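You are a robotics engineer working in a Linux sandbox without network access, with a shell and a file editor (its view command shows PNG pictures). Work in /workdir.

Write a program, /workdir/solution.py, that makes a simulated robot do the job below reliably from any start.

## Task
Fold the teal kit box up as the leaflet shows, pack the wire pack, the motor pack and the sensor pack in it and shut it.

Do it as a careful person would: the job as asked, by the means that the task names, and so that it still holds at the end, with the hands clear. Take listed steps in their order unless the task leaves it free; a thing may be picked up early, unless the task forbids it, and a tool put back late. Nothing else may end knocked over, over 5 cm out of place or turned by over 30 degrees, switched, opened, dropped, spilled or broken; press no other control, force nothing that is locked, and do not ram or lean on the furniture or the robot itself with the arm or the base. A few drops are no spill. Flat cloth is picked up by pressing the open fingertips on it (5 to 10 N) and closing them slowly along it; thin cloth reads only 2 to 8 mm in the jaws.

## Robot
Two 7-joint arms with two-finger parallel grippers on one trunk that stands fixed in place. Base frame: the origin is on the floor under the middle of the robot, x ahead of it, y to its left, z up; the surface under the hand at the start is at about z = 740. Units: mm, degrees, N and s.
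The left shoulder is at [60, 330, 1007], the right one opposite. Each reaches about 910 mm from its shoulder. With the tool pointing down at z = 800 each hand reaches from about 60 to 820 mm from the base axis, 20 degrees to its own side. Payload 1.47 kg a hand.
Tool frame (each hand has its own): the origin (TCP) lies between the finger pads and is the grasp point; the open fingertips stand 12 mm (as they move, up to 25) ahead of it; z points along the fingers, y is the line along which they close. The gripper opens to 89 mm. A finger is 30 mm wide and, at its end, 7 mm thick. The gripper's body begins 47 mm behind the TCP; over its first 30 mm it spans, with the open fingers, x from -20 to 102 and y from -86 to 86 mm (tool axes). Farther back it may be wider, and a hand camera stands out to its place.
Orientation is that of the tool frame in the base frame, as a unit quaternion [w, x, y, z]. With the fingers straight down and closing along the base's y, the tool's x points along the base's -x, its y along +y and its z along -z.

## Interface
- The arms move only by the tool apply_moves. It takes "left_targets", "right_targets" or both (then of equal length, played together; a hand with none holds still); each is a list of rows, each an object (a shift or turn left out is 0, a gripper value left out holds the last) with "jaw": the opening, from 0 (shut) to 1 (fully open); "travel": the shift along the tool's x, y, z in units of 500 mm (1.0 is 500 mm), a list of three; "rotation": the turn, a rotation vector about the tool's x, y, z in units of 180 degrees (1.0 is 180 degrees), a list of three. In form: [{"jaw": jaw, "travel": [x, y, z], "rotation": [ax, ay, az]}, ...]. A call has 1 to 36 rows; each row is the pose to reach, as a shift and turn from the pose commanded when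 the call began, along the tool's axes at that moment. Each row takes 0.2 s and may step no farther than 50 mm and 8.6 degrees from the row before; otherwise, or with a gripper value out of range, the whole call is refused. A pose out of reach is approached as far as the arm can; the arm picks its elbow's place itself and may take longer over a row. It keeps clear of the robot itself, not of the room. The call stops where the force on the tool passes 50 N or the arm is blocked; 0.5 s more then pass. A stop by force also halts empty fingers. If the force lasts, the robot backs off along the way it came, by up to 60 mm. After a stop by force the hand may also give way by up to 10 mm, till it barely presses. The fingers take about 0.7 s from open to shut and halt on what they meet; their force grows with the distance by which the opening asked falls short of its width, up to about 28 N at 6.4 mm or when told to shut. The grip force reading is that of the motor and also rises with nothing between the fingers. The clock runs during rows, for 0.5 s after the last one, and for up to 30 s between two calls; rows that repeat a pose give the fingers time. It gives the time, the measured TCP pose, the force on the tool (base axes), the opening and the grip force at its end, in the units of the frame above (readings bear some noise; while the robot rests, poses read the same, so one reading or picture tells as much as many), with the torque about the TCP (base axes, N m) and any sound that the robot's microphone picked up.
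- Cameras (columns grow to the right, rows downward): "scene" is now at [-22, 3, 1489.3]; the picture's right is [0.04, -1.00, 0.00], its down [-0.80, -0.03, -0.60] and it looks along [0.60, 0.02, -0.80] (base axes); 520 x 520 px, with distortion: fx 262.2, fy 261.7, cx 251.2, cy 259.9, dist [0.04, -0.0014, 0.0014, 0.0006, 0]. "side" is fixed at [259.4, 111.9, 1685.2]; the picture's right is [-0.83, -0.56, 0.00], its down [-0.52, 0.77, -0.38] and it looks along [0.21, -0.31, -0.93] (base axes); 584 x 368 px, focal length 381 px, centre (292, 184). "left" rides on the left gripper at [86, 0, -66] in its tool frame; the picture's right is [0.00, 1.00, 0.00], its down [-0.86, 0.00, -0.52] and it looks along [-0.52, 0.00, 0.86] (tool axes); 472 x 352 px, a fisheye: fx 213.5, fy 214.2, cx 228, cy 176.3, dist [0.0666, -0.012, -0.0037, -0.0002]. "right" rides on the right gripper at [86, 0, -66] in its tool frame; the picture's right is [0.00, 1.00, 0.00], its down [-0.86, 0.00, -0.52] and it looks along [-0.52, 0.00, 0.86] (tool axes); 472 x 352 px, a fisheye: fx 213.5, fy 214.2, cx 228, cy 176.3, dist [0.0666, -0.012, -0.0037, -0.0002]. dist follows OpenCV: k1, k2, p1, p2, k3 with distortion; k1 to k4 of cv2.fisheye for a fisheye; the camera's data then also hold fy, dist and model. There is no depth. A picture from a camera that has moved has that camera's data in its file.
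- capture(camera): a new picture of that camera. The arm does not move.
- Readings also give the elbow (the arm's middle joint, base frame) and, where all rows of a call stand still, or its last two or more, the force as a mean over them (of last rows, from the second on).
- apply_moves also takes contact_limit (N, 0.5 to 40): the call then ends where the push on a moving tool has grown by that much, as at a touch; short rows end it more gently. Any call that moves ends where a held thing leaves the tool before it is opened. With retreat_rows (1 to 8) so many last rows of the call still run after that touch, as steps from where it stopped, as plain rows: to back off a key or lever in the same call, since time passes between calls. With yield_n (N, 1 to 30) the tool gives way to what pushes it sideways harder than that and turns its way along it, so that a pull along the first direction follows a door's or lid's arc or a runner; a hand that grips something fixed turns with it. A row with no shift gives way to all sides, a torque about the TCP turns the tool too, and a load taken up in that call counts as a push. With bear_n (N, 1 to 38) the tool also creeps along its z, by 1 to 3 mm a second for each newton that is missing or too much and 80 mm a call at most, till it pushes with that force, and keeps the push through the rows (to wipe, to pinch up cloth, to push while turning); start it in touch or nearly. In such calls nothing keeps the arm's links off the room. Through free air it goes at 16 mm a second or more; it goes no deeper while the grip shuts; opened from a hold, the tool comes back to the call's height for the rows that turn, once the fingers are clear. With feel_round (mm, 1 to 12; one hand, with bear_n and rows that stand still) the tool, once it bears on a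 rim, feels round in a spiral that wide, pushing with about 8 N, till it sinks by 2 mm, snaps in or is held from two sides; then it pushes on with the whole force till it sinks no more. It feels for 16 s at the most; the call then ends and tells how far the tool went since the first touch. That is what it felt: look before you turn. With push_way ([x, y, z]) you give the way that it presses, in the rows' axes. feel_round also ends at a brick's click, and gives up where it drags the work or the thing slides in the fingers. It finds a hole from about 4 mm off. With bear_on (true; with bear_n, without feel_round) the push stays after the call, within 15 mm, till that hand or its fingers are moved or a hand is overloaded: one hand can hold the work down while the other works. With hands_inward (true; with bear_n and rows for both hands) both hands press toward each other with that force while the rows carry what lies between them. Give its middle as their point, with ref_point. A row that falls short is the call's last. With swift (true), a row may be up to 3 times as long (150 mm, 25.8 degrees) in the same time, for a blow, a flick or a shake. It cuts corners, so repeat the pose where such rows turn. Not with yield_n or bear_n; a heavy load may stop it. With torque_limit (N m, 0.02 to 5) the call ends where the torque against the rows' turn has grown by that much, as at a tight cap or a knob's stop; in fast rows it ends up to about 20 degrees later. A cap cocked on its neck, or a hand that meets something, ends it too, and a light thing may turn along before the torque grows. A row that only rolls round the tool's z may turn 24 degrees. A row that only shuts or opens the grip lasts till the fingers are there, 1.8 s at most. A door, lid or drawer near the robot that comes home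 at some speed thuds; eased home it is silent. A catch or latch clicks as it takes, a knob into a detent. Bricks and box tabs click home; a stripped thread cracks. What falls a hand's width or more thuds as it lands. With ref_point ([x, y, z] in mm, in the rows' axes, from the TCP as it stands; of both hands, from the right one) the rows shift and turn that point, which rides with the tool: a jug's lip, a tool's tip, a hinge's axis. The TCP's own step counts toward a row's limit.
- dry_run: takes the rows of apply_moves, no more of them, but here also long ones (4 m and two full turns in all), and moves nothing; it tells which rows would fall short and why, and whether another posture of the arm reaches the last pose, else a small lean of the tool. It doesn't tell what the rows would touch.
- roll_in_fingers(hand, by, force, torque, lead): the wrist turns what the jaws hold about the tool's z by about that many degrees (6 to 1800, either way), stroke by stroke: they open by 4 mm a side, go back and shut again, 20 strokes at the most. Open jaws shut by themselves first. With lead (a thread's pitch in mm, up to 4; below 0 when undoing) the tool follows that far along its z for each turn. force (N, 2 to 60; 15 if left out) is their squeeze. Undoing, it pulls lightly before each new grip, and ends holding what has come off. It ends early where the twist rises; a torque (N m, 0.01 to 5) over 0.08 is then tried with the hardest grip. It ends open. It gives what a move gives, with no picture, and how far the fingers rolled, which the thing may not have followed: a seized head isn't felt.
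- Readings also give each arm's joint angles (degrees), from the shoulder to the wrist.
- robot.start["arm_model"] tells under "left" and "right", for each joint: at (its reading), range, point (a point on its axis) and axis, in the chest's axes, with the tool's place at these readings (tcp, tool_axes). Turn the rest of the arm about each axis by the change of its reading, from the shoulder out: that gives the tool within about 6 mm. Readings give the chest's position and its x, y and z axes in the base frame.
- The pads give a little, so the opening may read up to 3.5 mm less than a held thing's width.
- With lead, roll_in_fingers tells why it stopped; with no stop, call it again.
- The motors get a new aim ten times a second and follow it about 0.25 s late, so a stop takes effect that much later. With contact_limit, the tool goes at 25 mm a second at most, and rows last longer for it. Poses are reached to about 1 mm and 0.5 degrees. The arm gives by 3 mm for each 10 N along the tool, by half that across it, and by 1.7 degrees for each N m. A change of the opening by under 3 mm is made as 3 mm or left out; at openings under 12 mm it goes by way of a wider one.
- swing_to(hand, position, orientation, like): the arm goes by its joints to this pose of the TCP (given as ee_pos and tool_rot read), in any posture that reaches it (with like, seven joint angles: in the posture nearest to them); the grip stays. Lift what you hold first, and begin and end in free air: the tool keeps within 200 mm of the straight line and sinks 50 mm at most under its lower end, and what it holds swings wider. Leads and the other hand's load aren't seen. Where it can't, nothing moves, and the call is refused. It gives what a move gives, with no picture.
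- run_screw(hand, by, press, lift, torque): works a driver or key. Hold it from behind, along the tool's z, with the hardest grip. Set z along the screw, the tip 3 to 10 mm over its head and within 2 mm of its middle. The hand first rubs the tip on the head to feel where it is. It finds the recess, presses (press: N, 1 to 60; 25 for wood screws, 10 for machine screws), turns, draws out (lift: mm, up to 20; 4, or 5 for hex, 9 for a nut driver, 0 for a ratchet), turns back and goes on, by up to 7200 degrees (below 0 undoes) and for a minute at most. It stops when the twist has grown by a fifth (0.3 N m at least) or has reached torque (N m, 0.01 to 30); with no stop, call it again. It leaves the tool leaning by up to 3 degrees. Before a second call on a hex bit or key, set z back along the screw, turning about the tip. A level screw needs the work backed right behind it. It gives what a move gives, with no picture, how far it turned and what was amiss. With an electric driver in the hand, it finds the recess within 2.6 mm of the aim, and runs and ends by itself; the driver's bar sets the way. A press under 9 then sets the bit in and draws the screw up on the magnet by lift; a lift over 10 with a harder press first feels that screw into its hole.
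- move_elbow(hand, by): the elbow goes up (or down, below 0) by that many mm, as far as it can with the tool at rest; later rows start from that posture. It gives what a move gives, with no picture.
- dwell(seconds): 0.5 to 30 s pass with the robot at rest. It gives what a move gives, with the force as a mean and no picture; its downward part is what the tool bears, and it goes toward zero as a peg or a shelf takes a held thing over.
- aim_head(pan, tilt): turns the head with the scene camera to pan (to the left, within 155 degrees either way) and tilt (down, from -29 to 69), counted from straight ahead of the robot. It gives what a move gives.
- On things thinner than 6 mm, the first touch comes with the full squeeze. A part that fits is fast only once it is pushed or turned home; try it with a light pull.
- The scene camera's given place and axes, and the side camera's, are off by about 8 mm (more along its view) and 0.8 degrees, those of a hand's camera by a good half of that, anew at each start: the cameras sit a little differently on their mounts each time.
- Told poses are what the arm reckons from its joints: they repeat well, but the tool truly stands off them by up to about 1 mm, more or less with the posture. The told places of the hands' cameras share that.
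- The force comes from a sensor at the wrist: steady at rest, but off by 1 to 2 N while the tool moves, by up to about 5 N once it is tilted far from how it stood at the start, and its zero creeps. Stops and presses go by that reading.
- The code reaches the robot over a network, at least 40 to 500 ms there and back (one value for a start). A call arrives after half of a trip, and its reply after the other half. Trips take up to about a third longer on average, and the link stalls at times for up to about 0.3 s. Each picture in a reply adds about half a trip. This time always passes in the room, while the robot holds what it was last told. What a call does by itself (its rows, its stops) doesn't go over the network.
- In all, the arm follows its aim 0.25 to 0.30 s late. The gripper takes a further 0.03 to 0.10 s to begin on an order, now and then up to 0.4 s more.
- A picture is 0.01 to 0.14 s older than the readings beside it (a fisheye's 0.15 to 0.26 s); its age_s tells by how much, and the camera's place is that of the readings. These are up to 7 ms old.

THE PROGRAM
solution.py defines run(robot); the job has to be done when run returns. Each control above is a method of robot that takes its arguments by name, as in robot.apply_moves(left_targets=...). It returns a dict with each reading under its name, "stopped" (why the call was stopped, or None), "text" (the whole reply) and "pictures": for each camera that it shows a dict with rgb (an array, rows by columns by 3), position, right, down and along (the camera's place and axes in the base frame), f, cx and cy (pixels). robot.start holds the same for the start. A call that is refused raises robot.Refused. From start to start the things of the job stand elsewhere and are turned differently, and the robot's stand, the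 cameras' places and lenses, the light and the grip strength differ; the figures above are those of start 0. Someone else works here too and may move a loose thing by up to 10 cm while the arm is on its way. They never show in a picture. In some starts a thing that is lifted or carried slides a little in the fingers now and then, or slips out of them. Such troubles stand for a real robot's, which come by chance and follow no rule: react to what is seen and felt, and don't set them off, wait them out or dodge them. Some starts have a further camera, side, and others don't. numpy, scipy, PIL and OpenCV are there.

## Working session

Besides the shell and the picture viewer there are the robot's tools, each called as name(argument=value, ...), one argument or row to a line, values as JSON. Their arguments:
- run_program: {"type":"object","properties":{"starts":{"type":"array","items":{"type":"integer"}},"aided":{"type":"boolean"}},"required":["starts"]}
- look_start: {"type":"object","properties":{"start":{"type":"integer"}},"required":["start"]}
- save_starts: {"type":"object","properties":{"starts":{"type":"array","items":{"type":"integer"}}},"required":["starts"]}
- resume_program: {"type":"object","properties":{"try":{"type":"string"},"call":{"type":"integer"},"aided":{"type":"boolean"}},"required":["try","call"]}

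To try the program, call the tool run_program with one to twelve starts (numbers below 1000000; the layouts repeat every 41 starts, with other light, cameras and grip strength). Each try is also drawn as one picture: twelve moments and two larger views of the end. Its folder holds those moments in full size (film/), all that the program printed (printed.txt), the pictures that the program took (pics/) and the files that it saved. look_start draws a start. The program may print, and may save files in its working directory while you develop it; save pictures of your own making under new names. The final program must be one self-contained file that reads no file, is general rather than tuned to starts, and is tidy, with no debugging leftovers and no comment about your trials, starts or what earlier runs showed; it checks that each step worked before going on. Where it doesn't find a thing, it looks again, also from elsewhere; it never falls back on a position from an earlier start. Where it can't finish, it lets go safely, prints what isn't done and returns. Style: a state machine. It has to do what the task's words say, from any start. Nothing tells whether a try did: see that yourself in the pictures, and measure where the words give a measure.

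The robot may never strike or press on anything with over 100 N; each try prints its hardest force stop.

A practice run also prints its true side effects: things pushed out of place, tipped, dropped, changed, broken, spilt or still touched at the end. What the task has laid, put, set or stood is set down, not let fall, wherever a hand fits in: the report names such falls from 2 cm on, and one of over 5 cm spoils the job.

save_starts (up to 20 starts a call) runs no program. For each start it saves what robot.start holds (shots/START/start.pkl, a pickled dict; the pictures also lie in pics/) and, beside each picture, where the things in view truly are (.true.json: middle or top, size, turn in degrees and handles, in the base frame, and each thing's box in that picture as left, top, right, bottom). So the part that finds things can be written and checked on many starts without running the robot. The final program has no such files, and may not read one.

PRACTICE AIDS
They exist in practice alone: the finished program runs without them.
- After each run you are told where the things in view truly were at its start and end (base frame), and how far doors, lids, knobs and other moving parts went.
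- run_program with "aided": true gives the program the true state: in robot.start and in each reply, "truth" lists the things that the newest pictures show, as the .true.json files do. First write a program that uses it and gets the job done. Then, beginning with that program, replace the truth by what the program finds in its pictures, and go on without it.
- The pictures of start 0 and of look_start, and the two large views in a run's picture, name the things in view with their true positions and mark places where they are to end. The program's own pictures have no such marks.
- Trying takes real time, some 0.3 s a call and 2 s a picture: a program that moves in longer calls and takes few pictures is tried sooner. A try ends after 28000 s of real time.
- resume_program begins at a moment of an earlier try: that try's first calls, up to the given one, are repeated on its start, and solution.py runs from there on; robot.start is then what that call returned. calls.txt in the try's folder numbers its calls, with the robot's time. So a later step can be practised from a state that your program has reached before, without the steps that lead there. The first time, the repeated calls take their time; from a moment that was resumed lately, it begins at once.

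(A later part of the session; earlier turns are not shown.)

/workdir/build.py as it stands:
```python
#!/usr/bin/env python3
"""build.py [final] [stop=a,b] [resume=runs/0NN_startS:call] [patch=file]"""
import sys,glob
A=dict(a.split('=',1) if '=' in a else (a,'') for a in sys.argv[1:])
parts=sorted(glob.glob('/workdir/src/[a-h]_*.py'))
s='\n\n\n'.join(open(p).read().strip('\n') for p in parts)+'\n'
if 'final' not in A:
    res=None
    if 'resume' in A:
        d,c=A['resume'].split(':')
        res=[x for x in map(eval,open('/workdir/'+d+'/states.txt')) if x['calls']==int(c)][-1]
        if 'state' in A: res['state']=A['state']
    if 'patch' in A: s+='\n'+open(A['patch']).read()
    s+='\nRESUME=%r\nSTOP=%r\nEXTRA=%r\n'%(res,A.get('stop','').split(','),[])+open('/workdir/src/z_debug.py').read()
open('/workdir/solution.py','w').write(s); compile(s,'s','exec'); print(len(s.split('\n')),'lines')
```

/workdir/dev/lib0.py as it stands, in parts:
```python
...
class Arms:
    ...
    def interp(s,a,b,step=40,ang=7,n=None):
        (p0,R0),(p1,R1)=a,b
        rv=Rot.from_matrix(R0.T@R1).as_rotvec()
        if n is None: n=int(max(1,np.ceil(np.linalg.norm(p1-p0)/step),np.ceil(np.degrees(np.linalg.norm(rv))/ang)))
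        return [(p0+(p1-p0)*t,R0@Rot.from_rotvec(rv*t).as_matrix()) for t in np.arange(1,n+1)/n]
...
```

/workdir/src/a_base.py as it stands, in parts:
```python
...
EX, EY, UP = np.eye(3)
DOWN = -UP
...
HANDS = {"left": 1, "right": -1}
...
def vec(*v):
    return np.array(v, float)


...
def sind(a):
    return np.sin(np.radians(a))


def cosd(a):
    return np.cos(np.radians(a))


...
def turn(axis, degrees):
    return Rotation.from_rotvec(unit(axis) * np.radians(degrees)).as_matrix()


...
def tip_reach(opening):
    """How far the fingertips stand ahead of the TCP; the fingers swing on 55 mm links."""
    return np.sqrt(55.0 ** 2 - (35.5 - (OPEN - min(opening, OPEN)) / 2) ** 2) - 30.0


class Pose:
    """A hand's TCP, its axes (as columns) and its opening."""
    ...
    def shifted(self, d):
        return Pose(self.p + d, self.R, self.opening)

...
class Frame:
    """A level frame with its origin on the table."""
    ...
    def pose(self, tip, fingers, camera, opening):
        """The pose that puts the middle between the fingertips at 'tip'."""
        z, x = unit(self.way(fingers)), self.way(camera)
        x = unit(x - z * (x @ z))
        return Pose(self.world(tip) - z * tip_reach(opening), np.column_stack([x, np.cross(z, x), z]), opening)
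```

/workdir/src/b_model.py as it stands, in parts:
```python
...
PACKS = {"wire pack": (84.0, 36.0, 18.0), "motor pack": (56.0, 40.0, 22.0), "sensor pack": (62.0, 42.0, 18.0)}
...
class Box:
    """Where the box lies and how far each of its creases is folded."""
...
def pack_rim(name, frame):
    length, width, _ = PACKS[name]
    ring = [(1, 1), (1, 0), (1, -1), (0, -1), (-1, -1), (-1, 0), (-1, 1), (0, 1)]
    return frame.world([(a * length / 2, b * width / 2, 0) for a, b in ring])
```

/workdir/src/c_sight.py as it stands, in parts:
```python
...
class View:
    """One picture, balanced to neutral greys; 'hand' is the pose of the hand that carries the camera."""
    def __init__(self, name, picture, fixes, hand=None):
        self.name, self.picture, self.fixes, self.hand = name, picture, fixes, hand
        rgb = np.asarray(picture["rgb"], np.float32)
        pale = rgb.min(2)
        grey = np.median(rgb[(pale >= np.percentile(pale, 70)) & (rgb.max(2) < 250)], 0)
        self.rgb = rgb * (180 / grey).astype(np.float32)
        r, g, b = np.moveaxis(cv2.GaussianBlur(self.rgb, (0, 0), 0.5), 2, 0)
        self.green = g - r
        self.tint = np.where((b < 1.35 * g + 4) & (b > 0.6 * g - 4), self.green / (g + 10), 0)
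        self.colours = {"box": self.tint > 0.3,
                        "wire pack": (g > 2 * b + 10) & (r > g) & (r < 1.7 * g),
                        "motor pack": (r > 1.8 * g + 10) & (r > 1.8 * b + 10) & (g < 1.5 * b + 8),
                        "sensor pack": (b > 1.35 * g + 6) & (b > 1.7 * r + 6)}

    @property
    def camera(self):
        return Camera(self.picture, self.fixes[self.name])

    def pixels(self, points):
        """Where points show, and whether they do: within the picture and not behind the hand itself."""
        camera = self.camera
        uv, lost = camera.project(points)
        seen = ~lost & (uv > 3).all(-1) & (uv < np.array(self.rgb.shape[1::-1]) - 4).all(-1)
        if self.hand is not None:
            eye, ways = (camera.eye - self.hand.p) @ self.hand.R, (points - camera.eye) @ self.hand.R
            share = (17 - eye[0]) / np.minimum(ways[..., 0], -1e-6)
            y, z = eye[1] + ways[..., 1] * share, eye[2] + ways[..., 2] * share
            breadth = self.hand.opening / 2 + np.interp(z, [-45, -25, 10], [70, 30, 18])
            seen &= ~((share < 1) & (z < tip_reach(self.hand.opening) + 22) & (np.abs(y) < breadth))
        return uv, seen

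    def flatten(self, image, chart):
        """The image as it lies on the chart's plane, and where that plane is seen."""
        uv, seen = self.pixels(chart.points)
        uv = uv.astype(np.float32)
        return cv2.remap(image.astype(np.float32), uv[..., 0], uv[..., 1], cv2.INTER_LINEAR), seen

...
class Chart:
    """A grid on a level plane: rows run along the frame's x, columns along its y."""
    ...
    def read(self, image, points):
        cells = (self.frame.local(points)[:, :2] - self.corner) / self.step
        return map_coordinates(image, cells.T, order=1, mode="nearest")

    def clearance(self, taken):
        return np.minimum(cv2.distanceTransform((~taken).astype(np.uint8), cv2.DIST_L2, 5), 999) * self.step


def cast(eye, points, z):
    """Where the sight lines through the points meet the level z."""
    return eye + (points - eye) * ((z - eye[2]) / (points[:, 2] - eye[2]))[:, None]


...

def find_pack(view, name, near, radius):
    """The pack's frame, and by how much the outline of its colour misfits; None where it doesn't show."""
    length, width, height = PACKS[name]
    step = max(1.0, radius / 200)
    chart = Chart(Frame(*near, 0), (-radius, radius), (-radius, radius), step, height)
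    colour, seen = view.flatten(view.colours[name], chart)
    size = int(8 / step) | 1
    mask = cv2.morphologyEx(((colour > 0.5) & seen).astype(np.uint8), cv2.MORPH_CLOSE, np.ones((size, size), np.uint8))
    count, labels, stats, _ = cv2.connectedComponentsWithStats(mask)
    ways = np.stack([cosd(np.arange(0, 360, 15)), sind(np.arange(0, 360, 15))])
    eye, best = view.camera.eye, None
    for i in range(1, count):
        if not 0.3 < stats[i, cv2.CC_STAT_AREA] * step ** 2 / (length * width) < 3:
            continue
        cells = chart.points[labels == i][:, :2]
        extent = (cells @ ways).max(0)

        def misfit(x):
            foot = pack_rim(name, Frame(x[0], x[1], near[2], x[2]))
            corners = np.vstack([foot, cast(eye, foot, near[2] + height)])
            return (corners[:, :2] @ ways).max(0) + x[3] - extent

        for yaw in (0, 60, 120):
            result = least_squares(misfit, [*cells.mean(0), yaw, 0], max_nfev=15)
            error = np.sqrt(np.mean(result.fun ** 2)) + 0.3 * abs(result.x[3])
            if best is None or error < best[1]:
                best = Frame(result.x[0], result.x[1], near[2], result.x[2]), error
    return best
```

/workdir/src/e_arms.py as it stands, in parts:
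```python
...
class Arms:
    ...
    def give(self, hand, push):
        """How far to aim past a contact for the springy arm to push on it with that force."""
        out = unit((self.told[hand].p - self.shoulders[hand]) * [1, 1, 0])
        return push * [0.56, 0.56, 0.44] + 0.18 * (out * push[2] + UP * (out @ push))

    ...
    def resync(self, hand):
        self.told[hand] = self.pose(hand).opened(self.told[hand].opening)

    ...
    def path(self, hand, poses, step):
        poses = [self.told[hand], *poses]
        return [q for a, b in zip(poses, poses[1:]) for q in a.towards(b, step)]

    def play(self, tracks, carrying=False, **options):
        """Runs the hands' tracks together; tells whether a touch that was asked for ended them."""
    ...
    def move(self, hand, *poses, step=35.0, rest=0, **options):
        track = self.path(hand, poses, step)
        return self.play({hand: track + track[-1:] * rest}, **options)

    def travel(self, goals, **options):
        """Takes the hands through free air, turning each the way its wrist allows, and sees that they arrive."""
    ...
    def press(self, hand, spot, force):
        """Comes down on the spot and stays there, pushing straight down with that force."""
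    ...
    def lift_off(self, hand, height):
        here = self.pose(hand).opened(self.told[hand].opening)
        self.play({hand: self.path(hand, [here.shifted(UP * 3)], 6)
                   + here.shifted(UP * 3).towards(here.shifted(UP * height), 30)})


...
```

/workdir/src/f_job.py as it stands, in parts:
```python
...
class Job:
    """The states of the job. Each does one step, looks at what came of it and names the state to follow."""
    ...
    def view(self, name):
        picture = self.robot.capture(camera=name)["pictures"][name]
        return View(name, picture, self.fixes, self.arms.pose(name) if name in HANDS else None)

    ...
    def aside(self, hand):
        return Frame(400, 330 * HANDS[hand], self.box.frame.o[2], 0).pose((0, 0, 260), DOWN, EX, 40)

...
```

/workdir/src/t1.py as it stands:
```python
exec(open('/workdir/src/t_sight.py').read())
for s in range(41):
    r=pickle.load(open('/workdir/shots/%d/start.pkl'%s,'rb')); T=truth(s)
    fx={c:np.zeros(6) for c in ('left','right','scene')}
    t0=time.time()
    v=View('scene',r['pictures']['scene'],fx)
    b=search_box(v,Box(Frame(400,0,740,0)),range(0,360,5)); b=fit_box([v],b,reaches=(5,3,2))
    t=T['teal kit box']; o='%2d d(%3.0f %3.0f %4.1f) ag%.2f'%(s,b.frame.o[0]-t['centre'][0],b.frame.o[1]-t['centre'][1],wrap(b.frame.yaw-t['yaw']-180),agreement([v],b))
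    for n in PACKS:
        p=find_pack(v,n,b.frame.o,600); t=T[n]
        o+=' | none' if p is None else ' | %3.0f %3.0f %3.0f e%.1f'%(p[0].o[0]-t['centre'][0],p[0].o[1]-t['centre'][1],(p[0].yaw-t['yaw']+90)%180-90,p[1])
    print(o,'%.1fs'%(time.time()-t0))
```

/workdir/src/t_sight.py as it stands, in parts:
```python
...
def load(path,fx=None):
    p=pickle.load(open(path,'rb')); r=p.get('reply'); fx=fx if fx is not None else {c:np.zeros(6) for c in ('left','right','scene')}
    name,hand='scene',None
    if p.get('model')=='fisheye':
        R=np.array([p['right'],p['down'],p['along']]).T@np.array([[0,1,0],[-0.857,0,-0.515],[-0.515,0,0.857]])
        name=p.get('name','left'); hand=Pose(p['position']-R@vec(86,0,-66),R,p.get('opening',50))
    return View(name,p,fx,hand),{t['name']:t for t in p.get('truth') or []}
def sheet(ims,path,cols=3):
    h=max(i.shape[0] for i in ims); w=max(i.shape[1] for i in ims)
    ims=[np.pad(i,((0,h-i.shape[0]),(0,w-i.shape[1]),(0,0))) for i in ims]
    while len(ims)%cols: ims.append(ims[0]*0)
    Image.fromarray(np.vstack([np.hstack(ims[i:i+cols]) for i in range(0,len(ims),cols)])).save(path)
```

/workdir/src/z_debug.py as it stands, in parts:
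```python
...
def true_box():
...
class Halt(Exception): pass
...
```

run_program(
  starts=[1,27,19],
  aided=true,
)

```text
start 1: the program ran to its end; ended at 86 s after 56 calls; force stops 0; side effects: none; picture: runs/034_start1/film.png
truly, at the start (base frame, mm): teal kit box middle [639.0, -108.0, 741.0], turned -166.0 degrees; wire pack middle [368.0, 58.0, 749.0], turned 1.0 degrees; teal kit box inside top [639.0, -109.0, 743.0], turned -166.0 degrees; motor pack middle [432.0, -7.0, 751.0], turned 42.0 degrees; sensor pack middle [522.0, 158.0, 749.0], turned 118.0 degrees; teal kit box right side middle [530.0, -135.0, 741.0], turned to -0.0 degrees (shut 90.0, open 0.0); teal kit box right back ear middle [553.0, -229.0, 741.0], turned to 0.0 degrees (shut 90.0, open 0.0); teal kit box right front ear middle [506.0, -40.0, 741.0], turned to -0.0 degrees (shut 90.0, open 0.0); ceiling light key middle [770.0, 275.0, 1100.0], slid to -0.0 (shut 0.0, open 2.0); teal kit box right lid wing middle [587.0, -319.0, 741.0], turned to 0.0 degrees (shut 90.0, open 0.0); teal kit box back wall middle [662.0, -202.0, 741.0], turned to -0.0 degrees (shut 90.0, open 0.0); teal kit box front wall middle [615.0, -13.0, 741.0], turned to -0.0 degrees (shut 90.0, open 0.0); teal kit box wall top middle [608.0, 15.0, 741.0], turned to -0.0 degrees (shut 90.0, open 0.0); teal kit box inner wall middle [601.0, 42.0, 741.0], turned to -0.0 degrees (shut 90.0, open 0.0); door lever middle [503.0, 589.0, 1021.0], turned to -0.0 degrees (shut 0.0, open 40.0); teal kit box lid middle [685.0, -291.0, 741.0], turned to -0.0 degrees (shut 90.0, open 0.0)
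truly, at the end (base frame, mm): teal kit box middle [639.0, -107.0, 741.0], turned -166.0 degrees; wire pack middle [368.0, 58.0, 749.0], turned 1.0 degrees; teal kit box inside top [639.0, -109.0, 743.0], turned -166.0 degrees; motor pack middle [432.0, -7.0, 751.0], turned 42.0 degrees; sensor pack middle [522.0, 158.0, 749.0], turned 118.0 degrees; teal kit box front wall middle [615.0, -13.0, 741.0], turned to -0.0 degrees (shut 90.0, open 0.0); teal kit box lid middle [685.0, -291.0, 742.0], turned to -0.0 degrees (shut 90.0, open 0.0); teal kit box wall top middle [608.0, 15.0, 741.0], turned to -0.0 degrees (shut 90.0, open 0.0); teal kit box back wall middle [663.0, -202.0, 741.0], turned to 0.0 degrees (shut 90.0, open 0.0); teal kit box inner wall middle [601.0, 42.0, 741.0], turned to -0.0 degrees (shut 90.0, open 0.0); teal kit box left lid wing middle [784.0, -269.0, 742.0], turned to 0.0 degrees (shut 90.0, open 0.0); teal kit box right lid wing middle [588.0, -319.0, 742.0], turned to -0.0 degrees (shut 90.0, open 0.0); teal kit box right front ear middle [507.0, -40.0, 742.0], turned to -0.0 degrees (shut 90.0, open 0.0); teal kit box left front ear middle [724.0, 14.0, 742.0], turned to -0.0 degrees (shut 90.0, open 0.0); teal kit box left back ear middle [771.0, -174.0, 742.0], turned to 0.0 degrees (shut 90.0, open 0.0); teal kit box right back ear middle [554.0, -229.0, 742.0], turned to 0.0 degrees (shut 90.0, open 0.0)
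truly, parts that move: teal kit box right side turns from 90 (shut) to 0 (open) degrees: -0 at the start, -0 to -0 on the way, 0 at the end; teal kit box right back ear turns from 90 (shut) to 0 (open) degrees: 0 at the start, 0 to 0 on the way, 0 at the end; teal kit box right front ear turns from 90 (shut) to 0 (open) degrees: -0 at the start, -0 to -0 on the way, -0 at the end; ceiling light key slides from 0 (shut) to 2 (open) mm: -0 at the start, -0 to -0 on the way, -0 at the end; teal kit box right lid wing turns from 90 (shut) to 0 (open) degrees: 0 at the start, 0 to 0 on the way, -0 at the end; teal kit box back wall turns from 90 (shut) to 0 (open) degrees: -0 at the start, -0 to -0 on the way, 0 at the end; teal kit box front wall turns from 90 (shut) to 0 (open) degrees: -0 at the start, -0 to -0 on the way, -0 at the end; teal kit box wall top turns from 90 (shut) to 0 (open) degrees: -0 at the start, -0 to -0 on the way, -0 at the end
fold_sides: the wire pack isn't where it was
fold_sides: the wire pack isn't where it was
fold_sides: the wire pack isn't where it was
Not done: stopped at fold_sides.

start 27: the program ran to its end; ended at 159 s after 77 calls; force stops 1, the hardest at 50 N; side effects: none; picture: runs/034_start27/film.png
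truly, at the start (base frame, mm): teal kit box middle [493.0, -189.0, 741.0], turned 11.0 degrees; wire pack middle [570.0, 184.0, 749.0], turned 166.0 degrees; teal kit box inside top [493.0, -187.0, 743.0], turned 11.0 degrees; motor pack middle [427.0, 217.0, 751.0], turned -24.0 degrees; sensor pack middle [737.0, 186.0, 749.0], turned -125.0 degrees; teal kit box back wall middle [475.0, -93.0, 741.0], turned to -0.0 degrees (shut 90.0, open 0.0); teal kit box left back ear middle [365.0, -115.0, 741.0], turned to 0.0 degrees (shut 90.0, open 0.0); teal kit box left side middle [383.0, -210.0, 741.0], turned to -0.0 degrees (shut 90.0, open 0.0); teal kit box lid middle [457.0, -3.0, 741.0], turned to 0.0 degrees (shut 90.0, open 0.0); teal kit box left lid wing middle [357.0, -19.0, 741.0], turned to 0.0 degrees (shut 90.0, open 0.0); teal kit box lid flap middle [441.0, 83.0, 741.0], turned to 0.0 degrees (shut 90.0, open 0.0); teal kit box right back ear middle [585.0, -73.0, 741.0], turned to 0.0 degrees (shut 90.0, open 0.0); teal kit box front wall middle [511.0, -284.0, 741.0], turned to -0.0 degrees (shut 90.0, open 0.0); teal kit box right side middle [603.0, -168.0, 741.0], turned to -0.0 degrees (shut 90.0, open 0.0); teal kit box left front ear middle [401.0, -305.0, 741.0], turned to -0.0 degrees (shut 90.0, open 0.0); teal kit box wall top middle [516.0, -313.0, 741.0], turned to -0.0 degrees (shut 90.0, open 0.0)
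truly, at the end (base frame, mm): teal kit box middle [498.0, -192.0, 742.0], turned 15.0 degrees; wire pack middle [570.0, 184.0, 749.0], turned 166.0 degrees; teal kit box inside top [498.0, -190.0, 743.0], turned 15.0 degrees; motor pack middle [427.0, 217.0, 751.0], turned -24.0 degrees; sensor pack middle [737.0, 186.0, 749.0], turned -125.0 degrees; teal kit box lid middle [449.0, -10.0, 741.0], turned to -0.0 degrees (shut 90.0, open 0.0); teal kit box front wall middle [524.0, -286.0, 742.0], turned to -0.0 degrees (shut 90.0, open 0.0); teal kit box lid flap middle [426.0, 75.0, 742.0], turned to 0.3 degrees (shut 90.0, open 0.0); teal kit box wall top middle [532.0, -314.0, 741.0], turned to 0.0 degrees (shut 90.0, open 0.0); teal kit box left lid wing middle [350.0, -33.0, 742.0], turned to 0.2 degrees (shut 90.0, open 0.0); teal kit box right lid wing middle [545.0, 20.0, 742.0], turned to 0.4 degrees (shut 90.0, open 0.0); teal kit box back wall middle [473.0, -98.0, 741.0], turned to 0.0 degrees (shut 90.0, open 0.0); teal kit box right side middle [607.0, -163.0, 742.0], turned to 0.4 degrees (shut 90.0, open 0.0); teal kit box left side middle [390.0, -222.0, 742.0], turned to 0.5 degrees (shut 90.0, open 0.0); teal kit box inner wall middle [539.0, -341.0, 742.0], turned to 0.0 degrees (shut 90.0, open 0.0); teal kit box right front ear middle [632.0, -257.0, 742.0], turned to 0.0 degrees (shut 90.0, open 0.0)
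truly, parts that move: teal kit box back wall turns from 90 (shut) to 0 (open) degrees: -0 at the start, -0 to -0 on the way, 0 at the end; teal kit box left back ear turns from 90 (shut) to 0 (open) degrees: 0 at the start, 0 to 0.3 on the way, 0.3 at the end; teal kit box left side turns from 90 (shut) to 0 (open) degrees: -0 at the start, -0 to 0.5 on the way, 0.5 at the end; teal kit box lid turns from 90 (shut) to 0 (open) degrees: 0 at the start, 0 to 0 on the way, -0 at the end; teal kit box left lid wing turns from 90 (shut) to 0 (open) degrees: 0 at the start, 0 to 0.2 on the way, 0.2 at the end; teal kit box lid flap turns from 90 (shut) to 0 (open) degrees: 0 at the start, 0 to 0.3 on the way, 0.3 at the end; teal kit box right back ear turns from 90 (shut) to 0 (open) degrees: 0 at the start, 0 to 0.4 on the way, 0.4 at the end; teal kit box front wall turns from 90 (shut) to 0 (open) degrees: -0 at the start, -0 to -0 on the way, -0 at the end
fold_sides: the box isn't where it was
recover: the box isn't where it was
fold_sides: stopped in row 4 (right hand): the force on the tool passed its limit at 50 N (the readings are from after the stop); the commanded pose is now the measured one
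recover: the box isn't where it was
fold_sides: the box isn't where it was
recover: the box isn't where it was
Not done: stopped at fold_sides.

start 19: the program ran to its end; ended at 86 s after 51 calls; force stops 0; side effects: none; picture: runs/034_start19/film.png
truly, at the start (base frame, mm): teal kit box middle [378.0, -149.0, 741.0], turned -178.0 degrees; wire pack middle [371.0, 103.0, 749.0], turned -121.0 degrees; teal kit box inside top [378.0, -150.0, 743.0], turned -178.0 degrees; motor pack middle [258.0, 87.0, 751.0], turned -88.0 degrees; sensor pack middle [516.0, 93.0, 749.0], turned -121.0 degrees; teal kit box back wall middle [380.0, -246.0, 741.0], turned to -0.0 degrees (shut 90.0, open 0.0); teal kit box left side middle [490.0, -146.0, 741.0], turned to -0.0 degrees (shut 90.0, open 0.0); teal kit box left back ear middle [492.0, -242.0, 741.0], turned to 0.0 degrees (shut 90.0, open 0.0); teal kit box front wall middle [375.0, -51.0, 741.0], turned to -0.0 degrees (shut 90.0, open 0.0); teal kit box lid middle [383.0, -338.0, 741.0], turned to -0.0 degrees (shut 90.0, open 0.0); teal kit box left front ear middle [487.0, -48.0, 741.0], turned to -0.0 degrees (shut 90.0, open 0.0); teal kit box left lid wing middle [484.0, -338.0, 741.0], turned to 0.0 degrees (shut 90.0, open 0.0); teal kit box right side middle [266.0, -152.0, 741.0], turned to -0.0 degrees (shut 90.0, open 0.0); teal kit box right back ear middle [268.0, -248.0, 741.0], turned to 0.0 degrees (shut 90.0, open 0.0); teal kit box wall top middle [374.0, -23.0, 741.0], turned to -0.0 degrees (shut 90.0, open 0.0); box leaflet middle [632.0, -381.0, 873.0], turned -94.0 degrees
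truly, at the end (base frame, mm): teal kit box middle [378.0, -149.0, 741.0], turned -178.0 degrees; wire pack middle [371.0, 103.0, 749.0], turned -121.0 degrees; teal kit box inside top [378.0, -150.0, 743.0], turned -178.0 degrees; motor pack middle [258.0, 87.0, 751.0], turned -88.0 degrees; sensor pack middle [516.0, 93.0, 749.0], turned -121.0 degrees; teal kit box front wall middle [375.0, -51.0, 741.0], turned to -0.0 degrees (shut 90.0, open 0.0); teal kit box wall top middle [375.0, -22.0, 741.0], turned to -0.0 degrees (shut 90.0, open 0.0); teal kit box lid middle [383.0, -338.0, 742.0], turned to -0.0 degrees (shut 90.0, open 0.0); teal kit box back wall middle [381.0, -246.0, 742.0], turned to 0.0 degrees (shut 90.0, open 0.0); teal kit box inner wall middle [374.0, 6.0, 741.0], turned to -0.0 degrees (shut 90.0, open 0.0); teal kit box left lid wing middle [484.0, -338.0, 742.0], turned to 0.0 degrees (shut 90.0, open 0.0); teal kit box right lid wing middle [282.0, -344.0, 742.0], turned to -0.0 degrees (shut 90.0, open 0.0); teal kit box right front ear middle [263.0, -54.0, 742.0], turned to -0.0 degrees (shut 90.0, open 0.0); teal kit box left front ear middle [487.0, -48.0, 742.0], turned to -0.0 degrees (shut 90.0, open 0.0); teal kit box left back ear middle [493.0, -242.0, 742.0], turned to 0.0 degrees (shut 90.0, open 0.0); teal kit box right back ear middle [269.0, -248.0, 742.0], turned to 0.0 degrees (shut 90.0, open 0.0)
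truly, parts that move: teal kit box back wall turns from 90 (shut) to 0 (open) degrees: -0 at the start, -0 to -0 on the way, 0 at the end; teal kit box left side turns from 90 (shut) to 0 (open) degrees: -0 at the start, -0 to -0 on the way, 0 at the end; teal kit box left back ear turns from 90 (shut) to 0 (open) degrees: 0 at the start, 0 to 0 on the way, 0 at the end; teal kit box front wall turns from 90 (shut) to 0 (open) degrees: -0 at the start, -0 to -0 on the way, -0 at the end; teal kit box lid turns from 90 (shut) to 0 (open) degrees: -0 at the start, -0 to -0 on the way, -0 at the end; teal kit box left front ear turns from 90 (shut) to 0 (open) degrees: -0 at the start, -0 to -0 on the way, -0 at the end; teal kit box left lid wing turns from 90 (shut) to 0 (open) degrees: 0 at the start, 0 to 0 on the way, 0 at the end; teal kit box right side turns from 90 (shut) to 0 (open) degrees: -0 at the start, -0 to -0 on the way, 0 at the end
fold_sides: the wire pack isn't where it was
fold_sides: the wire pack isn't where it was
fold_sides: the wire pack isn't where it was
Not done: stopped at fold_sides.
```

```bash
cd /workdir; ./L; grep fold_sides runs/034_start27/trace.txt | head -14 | cut -c1-150; ls runs/034_start19/*.pkl | xargs -n1 basename | tr '\n' ' '
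```

```text
== 034_start1
survey #0 0s
calibrate #6 11s
  cal z740.3 err(-0.9 0.2 0.4) table (244 27 45) (332 -716 -232) 3
fold_sides #23 46s
  SETBACK #27 the wire pack isn't where it was
recover #27 51s
  look #34 (638 -108 15) err(-1.2 0.1 0.8) ag0.99 
fold_sides #34 59s
  SETBACK #38 the wire pack isn't where it was
recover #38 64s
  look #45 (637 -107 15) err(-1.6 0.4 0.8) ag0.99 
fold_sides #45 72s
  SETBACK #49 the wire pack isn't where it was
recover #49 78s
  look #56 (637 -107 15) err(-1.5 0.5 0.8) ag0.99 
END 86s cpu 4s 
== 034_start19
survey #0 0s
calibrate #6 11s
  cal z740.6 err(0.4 0.7 0.0) table (190 154 0) (324 -768 -292) 3
fold_sides #23 46s
  SETBACK #25 the wire pack isn't where it was
recover #25 51s
  look #32 (378 -148 2) err(0.2 0.3 0.1) ag0.99 
fold_sides #32 60s
  SETBACK #34 the wire pack isn't where it was
recover #34 64s
  look #41 (378 -148 2) err(-0.3 0.4 0.1) ag0.99 
fold_sides #41 72s
  SETBACK #43 the wire pack isn't where it was
recover #43 76s
  look #51 (378 -148 2) err(0.1 0.2 0.0) ag0.99 
END 86s cpu 4s 
== 034_start27
survey #0 0s
calibrate #6 12s
  cal z740.5 err(0.6 1.7 -0.2) table (325 296 0) (336 -816 -204) 3
fold_sides #23 53s
  slide (493 -190 -169) -> (485 -184 0) err(-16.6 -4.8 159.3)
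  SETBACK #36 the box isn't where it was
recover #36 84s
  SETBACK #43 the box isn't where it was
fold_sides #43 95s
   ! #50 stopped in row 4 (right hand): the force on the tool passed its limit at 50 N (the readings are from after the stop); the commanded pose is now the measured one
  SETBACK #50 stopped in row 4 (right hand): the force on the tool passed its limit at 50 N (the readings are from after the stop); the commanded pose is now the me
recover #50 112s
  SETBACK #58 the box isn't where it was
fold_sides #58 124s
  slide (440 -84 18) -> (485 -84 0) err(-15.3 -107.3 164.8)
  SETBACK #70 the box isn't where it was
recover #70 148s
  SETBACK #77 the box isn't where it was
END 158s cpu 4s FLAP=0.3 NS=0.4 NWG=0.4 NBE=0.4 FS=0.5 FWG=0.2 FBE=0.3
#24 fold_sides L(-5 -527 259) F(0 0 0) o40 R(1 -8 93) F(0 0 0) o75 | b(-1 -2 0) 
#25 fold_sides R(1 -8 9) F(-0 0 0) o75 | b(-1 -2 0) 
#26 fold_sides R(0 -8 8) F(-0 -0 0) o75 | b(-1 -2 0) 
#27 fold_sides R(2 -8 3) F(2 1 10) o77 | b(-1 -2 0) 
#28 fold_sides R(1 -9 3) F(2 0 16) o79 | b(-1 -2 0) 
#29 fold_sides R(2 -9 2) F(0 -0 18) o79 | b(-1 -2 0) 
#30 fold_sides R(-11 -0 -6) F(2 -1 7) o79 | b(-12 -5 -161) 
#31 fold_sides R(-6 5 -4) F(-2 -1 7) o79 | b(-13 -10 -159) 
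#32 fold_sides R(-7 6 48) F(-0 -0 0) o74 | b(-14 -10 -159) 
#33 fold_sides L(-117 -517 259) F(-0 0 0) o40 R(-6 5 84) F(0 0 0) o74 | b(-14 -10 -159) 
#34 fold_sides L(-49 -89 180) F(0 0 -0) o40 R(37 136 181) F(-0 1 -0) o40 | b(-14 -10 -159) 
#44 fold_sides L(-120 -516 260) F(-0 0 -0) o40 R(-0 -108 94) F(-0 1 -0) o76 | b(3 -117 -178) 
#45 fold_sides R(-2 -108 10) F(0 0 0) o76 | b(3 -117 -178) 
#46 fold_sides R(-1 -108 8) F(0 0 0) o75 | b(3 -117 -178) 
v0006.pkl v0008.pkl v0010.pkl v0013.pkl v0018.pkl v0020.pkl v0023.pkl v0025.pkl v0029.pkl v0031.pkl v0032.pkl v0034.pkl v0038.pkl v0040.pkl v0041.pkl v0043.pkl v0048.pkl v0050.pkl v0051.pkl 
```

View /workdir/runs/034_start27/film.png

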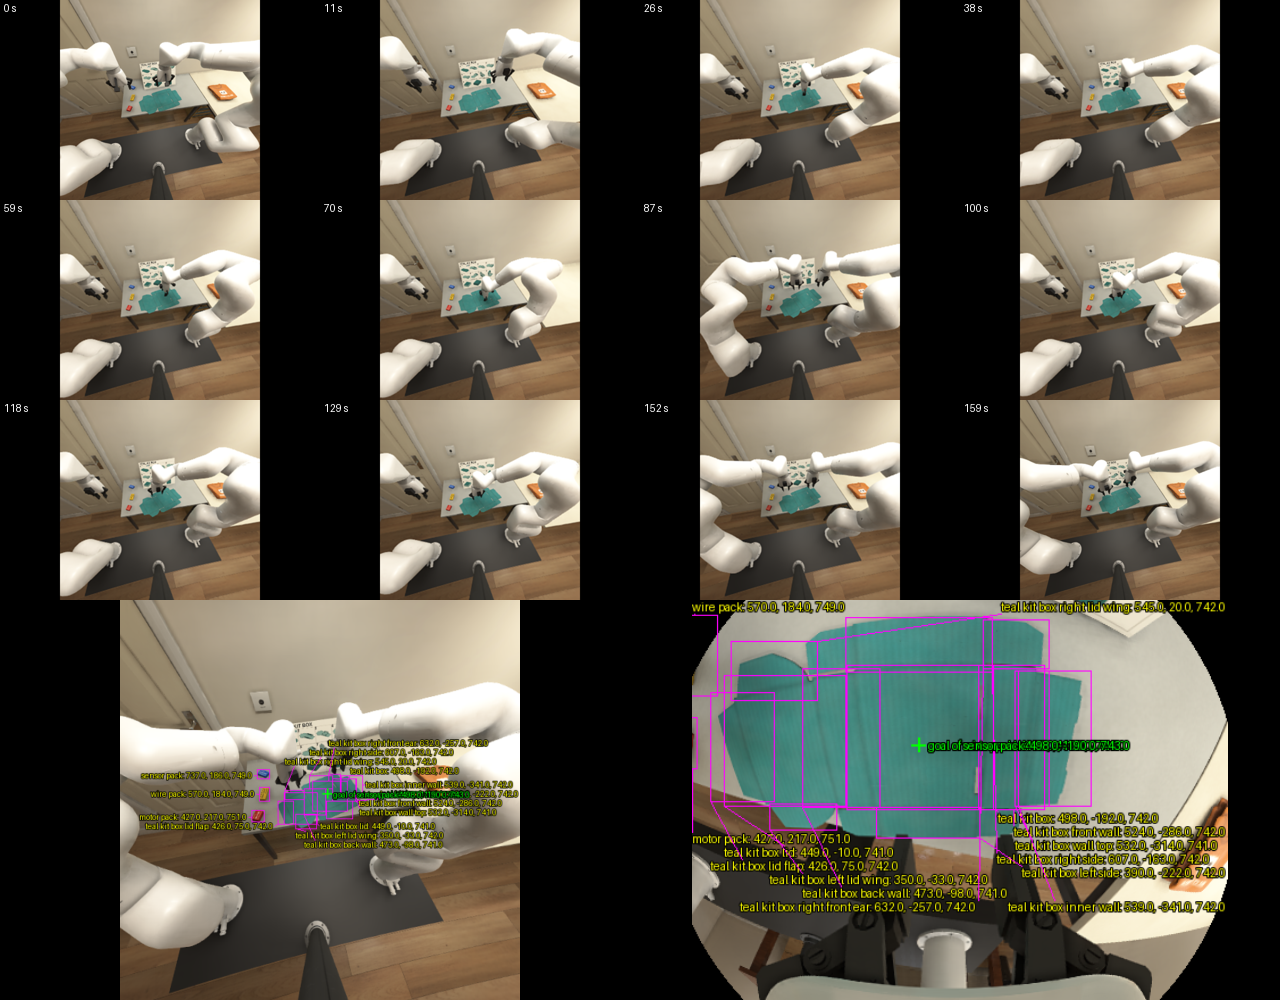

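```bash
cd /workdir; cat >> src/t_sight.py <<'E'
def lv(path):
    d=pickle.load(open(path,'rb')); v=View(d['name'],d['picture'],d['fixes'],d['hand'] and Pose(*d['hand']))
    return v,Box(Frame(*d['box']),d['angles']),d
E
cat > src/t5.py <<'E'
exec(open('/workdir/src/t_sight.py').read())
ims=[]
for f in sys.argv[1:]:
    v,B,d=lv(f); im=np.asarray(v.picture['rgb']).copy(); m=im.copy()
    for n in PACKS:
        t=d['truth'][n]; m[v.colours[n]]=(255,0,255)
        p=find_pack(v,n,vec(*t['centre'][:2],740),170)
        print(f[-9:],n,p and (np.round([*(p[0].o[:2]-t['centre'][:2]),(p[0].yaw-t['yaw']+90)%180-90],1),round(p[1],1)))
    ims+=[im,m]
sheet(ims,'/workdir/v/t5.png',4)
E
python src/t5.py runs/034_start19/v0025.pkl runs/034_start1/v0027.pkl runs/034_start19/v0031.pkl runs/034_start19/v0029.pkl
```

```text
v0025.pkl wire pack None
v0025.pkl motor pack None
v0025.pkl sensor pack (array([1.1, 0.2, 1.9]), np.float64(1.4))
v0027.pkl wire pack (array([12.7,  0.3,  2.6]), np.float64(7.2))
v0027.pkl motor pack (array([-0.2, -0.3,  3.5]), np.float64(1.7))
v0027.pkl sensor pack (array([-11.7,   5.7, -44.6]), np.float64(8.3))
v0031.pkl wire pack (array([-1.1,  1.9,  2. ]), np.float64(1.4))
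v0031.pkl motor pack (array([-1.4,  1. , -2.6]), np.float64(1.8))
v0031.pkl sensor pack (array([-3.2, -0. ,  6. ]), np.float64(3.0))
v0029.pkl wire pack (array([-0.1,  2.4,  4.2]), np.float64(3.3))
v0029.pkl motor pack (array([-0.6,  1.6, -3.4]), np.float64(3.0))
v0029.pkl sensor pack (array([2. , 1.8, 5. ]), np.float64(2.5))
```

View /workdir/v/t5.png

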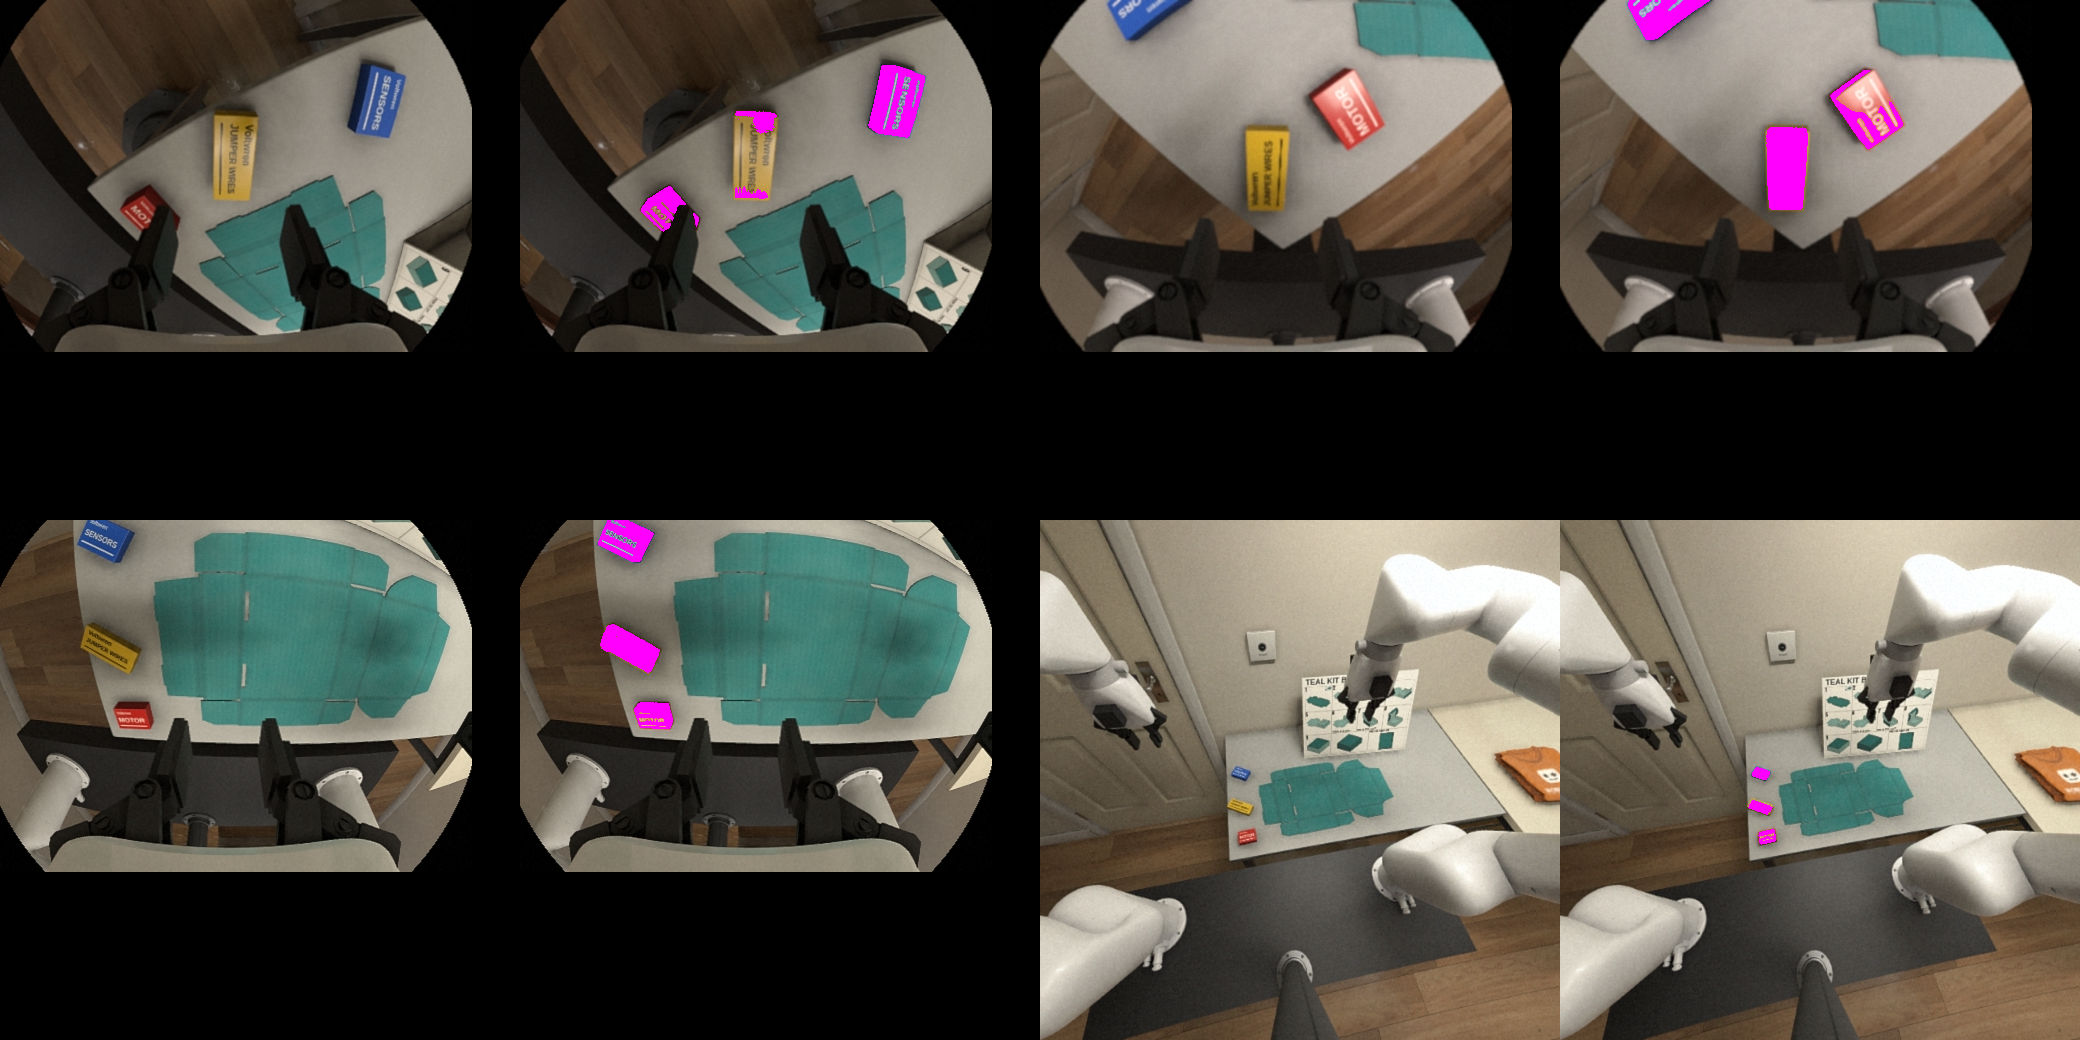

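```bash
cd /workdir; python - <<'E'
s=open('/workdir/src/c_sight.py').read()
a=s.index('                        "wire pack": (g > 2'); b=s.index('    @property\n    def camera')
s=s[:a]+'''                        "wire pack": (g - b > 0.25 * g + 8) & (g - b > 1.6 * (r - g)) & (r > g - 5),
                        "motor pack": (r - g > 0.2 * r + 10) & (np.abs(g - b) < 0.35 * (r - g)),
                        "sensor pack": (b - g > 0.15 * b + 8) & (b - g > 0.7 * (g - r))}

'''+s[b:]
a=s.index('            share = (17 - eye[0])'); b=s.index('        return uv, seen')
s=s[:a]+'''            half, tip = self.hand.opening / 2, tip_reach(self.hand.opening)
            for x in (17, 0, -17):
                share = (x - eye[0]) / np.minimum(ways[..., 0], -1e-6)
                y, z = np.abs(eye[1] + ways[..., 1] * share), eye[2] + ways[..., 2] * share
                solid = (y < half + np.interp(z, [-45, -25, 10], [70, 30, 18])) & ((y > half - 6) | (z < -15))
                seen &= ~(solid & (share < 1) & (z < tip + 9))
'''+s[b:]
a=s.index('def find_pack(')
s=s[:a]+'''def find_pack(view, name, near, radius):
    """The pack's frame, and by how much the outline of its colour misfits; None where it doesn't show."""
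    length, width, height = PACKS[name]
    step = max(1.0, radius / 200)
    chart = Chart(Frame(*near, 0), (-radius, radius), (-radius, radius), step, height)
    colour, seen = view.flatten(view.colours[name], chart)
    size = int(8 / step) | 1
    mask = cv2.morphologyEx(((colour > 0.5) & seen).astype(np.uint8), cv2.MORPH_CLOSE, np.ones((size, size), np.uint8))
    count, labels, stats, _ = cv2.connectedComponentsWithStats(mask)
    ways = np.stack([cosd(np.arange(0, 360, 10)), sind(np.arange(0, 360, 10))])
    eye, open_view, best = view.camera.eye, chart.clearance(~seen) > 3 * step, None
    for i in range(1, count):
        if not 0.3 < stats[i, cv2.CC_STAT_AREA] * step ** 2 / (length * width) < 3:
            continue
        cells = chart.points[labels == i][:, :2]
        extent, cut_off = (cells @ ways).max(0), ~open_view[labels == i][(cells @ ways).argmax(0)]

        def misfit(x):
            foot = pack_rim(name, Frame(x[0], x[1], near[2], x[2]))
            excess = (np.vstack([foot, cast(eye, foot, near[2] + height)])[:, :2] @ ways).max(0) + x[3] - extent
            return np.append(np.where(cut_off & (excess > 0), 0.05 * excess, excess), x[3])

        for yaw in (0, 60, 120):
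            result = least_squares(misfit, [*cells.mean(0), yaw, 0], max_nfev=15)
            error = np.sqrt(np.mean(result.fun ** 2)) + 0.3 * abs(result.x[3]) + 8 * cut_off.mean()
            if best is None or error < best[1]:
                best = Frame(result.x[0], result.x[1], near[2], result.x[2]), error
    return best
'''
open('/workdir/src/c_sight.py','w').write(s)
E
python src/t5.py runs/034_start19/v0025.pkl runs/034_start1/v0027.pkl runs/034_start19/v0031.pkl runs/034_start19/v0029.pkl; python src/t1.py | awk '{print}' | cut -c1-110 | grep -E "none|e[5-9]\.|e[0-9][0-9]\."
cat > dev/p1.py <<'E'
def fold_sides(self):
    A=self.arms; F=true_box()
    def two(F): return {'left':F.pose((0,-115,3),DOWN,-EX,0),'right':F.pose((0,75,3),DOWN,-EX,0)}
    q=F.pose((0,-10,3),DOWN,-EX,0)
    A.travel({'right':q.shifted(UP*60),'left':self.aside('left')}); A.press('right',q,15)
    for d in (10,10,10): A.move('right',A.told['right'].shifted(-EX*d),step=5,rest=1)
    A.lift_off('right',60); F=true_box()
    q=F.pose((0,-10,3),DOWN,-EX,60)
    A.travel({'right':q.shifted(UP*60)}); A.press('right',q,15)
    for d in (10,10,10):
        t=A.told['right']; A.move('right',Pose(t.p,turn(UP,-d)@t.R,60),rest=1)
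    A.lift_off('right',60); F=true_box()
    P=two(F); A.travel({h:q.shifted(UP*60) for h,q in P.items()})
    for h in HANDS: A.move(h,P[h].shifted(UP*8))
    for h in HANDS: A.resync(h)
    lead={h:A.give(h,DOWN*15) for h in HANDS}
    A.play({h:A.path(h,[P[h].shifted(lead[h])],4) for h in HANDS})
    for d in (10,20,30,40):
        G=Frame(*F.o,F.yaw+d); A.play({h:A.path(h,[q.shifted(lead[h])],6) for h,q in two(G).items()})
    raise Halt()
Job.fold_sides=fold_sides
E
./build.py resume=runs/034_start27:23 patch=dev/p1.py
```

```text
v0025.pkl wire pack (array([ 0.3,  0.3, -0. ]), np.float64(1.0))
v0025.pkl motor pack None
v0025.pkl sensor pack (array([ 1.5, -0. ,  1.3]), np.float64(1.1))
v0027.pkl wire pack (array([-0.6, -0.2,  0.6]), np.float64(0.9))
v0027.pkl motor pack (array([-0.2, -0.9,  1. ]), np.float64(0.8))
v0027.pkl sensor pack (array([-1.5,  1.2, -0.2]), np.float64(7.0))
v0031.pkl wire pack (array([-1. ,  1.4,  0.1]), np.float64(0.9))
v0031.pkl motor pack (array([-2.2,  0.5,  0.9]), np.float64(2.7))
v0031.pkl sensor pack (array([-0.7,  0.4,  1.2]), np.float64(3.0))
v0029.pkl wire pack (array([0.3, 3.1, 3. ]), np.float64(2.1))
v0029.pkl motor pack (array([0.2, 1.2, 1.2]), np.float64(1.9))
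v0029.pkl sensor pack (array([3. , 1.7, 1.8]), np.float64(1.6))
27 d( -6  -7  0.4) ag0.90 | -11  -8  -1 e3.0 |  -9  -9  -1 e2.1 | -12 -10   7 e5.2 0.2s
1504 lines
```

resume_program(
  try="runs/034_start27",
  call=23,
  aided=true,
)

```text
start 27: the program ran to its end; ended at 106 s after 29 calls; force stops 0; side effects: starter box is still touched; starter box front is still touched; starter box back is still touched; picture: runs/035_start27/film.png
truly, at the start (base frame, mm): teal kit box middle [493.0, -189.0, 741.0], turned 11.0 degrees; wire pack middle [570.0, 184.0, 749.0], turned 166.0 degrees; teal kit box inside top [493.0, -187.0, 743.0], turned 11.0 degrees; motor pack middle [427.0, 217.0, 751.0], turned -24.0 degrees; sensor pack middle [737.0, 186.0, 749.0], turned -125.0 degrees; teal kit box back wall middle [475.0, -93.0, 741.0], turned to -0.0 degrees (shut 90.0, open 0.0); teal kit box left back ear middle [365.0, -115.0, 741.0], turned to 0.0 degrees (shut 90.0, open 0.0); teal kit box left side middle [383.0, -210.0, 741.0], turned to -0.0 degrees (shut 90.0, open 0.0); teal kit box lid middle [457.0, -3.0, 741.0], turned to 0.0 degrees (shut 90.0, open 0.0); teal kit box left lid wing middle [357.0, -19.0, 741.0], turned to 0.0 degrees (shut 90.0, open 0.0); teal kit box lid flap middle [441.0, 83.0, 741.0], turned to 0.0 degrees (shut 90.0, open 0.0); teal kit box right back ear middle [585.0, -73.0, 741.0], turned to 0.0 degrees (shut 90.0, open 0.0); teal kit box front wall middle [511.0, -284.0, 741.0], turned to -0.0 degrees (shut 90.0, open 0.0); teal kit box right side middle [603.0, -168.0, 741.0], turned to -0.0 degrees (shut 90.0, open 0.0); teal kit box left front ear middle [401.0, -305.0, 741.0], turned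 to -0.0 degrees (shut 90.0, open 0.0); teal kit box wall top middle [516.0, -313.0, 741.0], turned to -0.0 degrees (shut 90.0, open 0.0)
truly, at the end (base frame, mm): teal kit box middle [476.0, -188.0, 741.0], turned 26.0 degrees; wire pack middle [570.0, 184.0, 749.0], turned 166.0 degrees; teal kit box inside top [475.0, -187.0, 743.0], turned 26.0 degrees; motor pack middle [427.0, 217.0, 751.0], turned -24.0 degrees; sensor pack middle [737.0, 186.0, 749.0], turned -125.0 degrees; teal kit box front wall middle [519.0, -275.0, 742.0], turned to 0.0 degrees (shut 90.0, open 0.0); teal kit box back wall middle [432.0, -101.0, 741.0], turned to -0.0 degrees (shut 90.0, open 0.0); teal kit box wall top middle [532.0, -301.0, 742.0], turned to 0.0 degrees (shut 90.0, open 0.0); teal kit box left back ear middle [332.0, -152.0, 742.0], turned to 0.1 degrees (shut 90.0, open 0.0); teal kit box inner wall middle [544.0, -327.0, 742.0], turned to 0.0 degrees (shut 90.0, open 0.0); teal kit box right front ear middle [619.0, -226.0, 742.0], turned to 0.1 degrees (shut 90.0, open 0.0); teal kit box lid middle [391.0, -19.0, 741.0], turned to 0.0 degrees (shut 90.0, open 0.0); teal kit box left lid wing middle [299.0, -61.0, 742.0], turned to 0.1 degrees (shut 90.0, open 0.0); teal kit box right side middle [576.0, -138.0, 742.0], turned to 0.2 degrees (shut 90.0, open 0.0); teal kit box left side middle [375.0, -238.0, 742.0], turned to 0.1 degrees (shut 90.0, open 0.0); teal kit box left front ear middle [419.0, -325.0, 742.0], turned to 0.1 degrees (shut 90.0, open 0.0)
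truly, parts that move: teal kit box back wall turns from 90 (shut) to 0 (open) degrees: -0 at the start, -0 to -0 on the way, -0 at the end; teal kit box left back ear turns from 90 (shut) to 0 (open) degrees: 0 at the start, 0 to 0.1 on the way, 0.1 at the end; teal kit box left side turns from 90 (shut) to 0 (open) degrees: -0 at the start, -0 to 0.1 on the way, 0.1 at the end; teal kit box lid turns from 90 (shut) to 0 (open) degrees: 0 at the start, 0 to 0.1 on the way, 0 at the end; teal kit box left lid wing turns from 90 (shut) to 0 (open) degrees: 0 at the start, 0 to 0.1 on the way, 0.1 at the end; teal kit box lid flap turns from 90 (shut) to 0 (open) degrees: 0 at the start, 0 to 0 on the way, 0 at the end; teal kit box right back ear turns from 90 (shut) to 0 (open) degrees: 0 at the start, 0 to 0.1 on the way, 0.1 at the end; teal kit box front wall turns from 90 (shut) to 0 (open) degrees: -0 at the start, -0 to 0.1 on the way, 0 at the end
```

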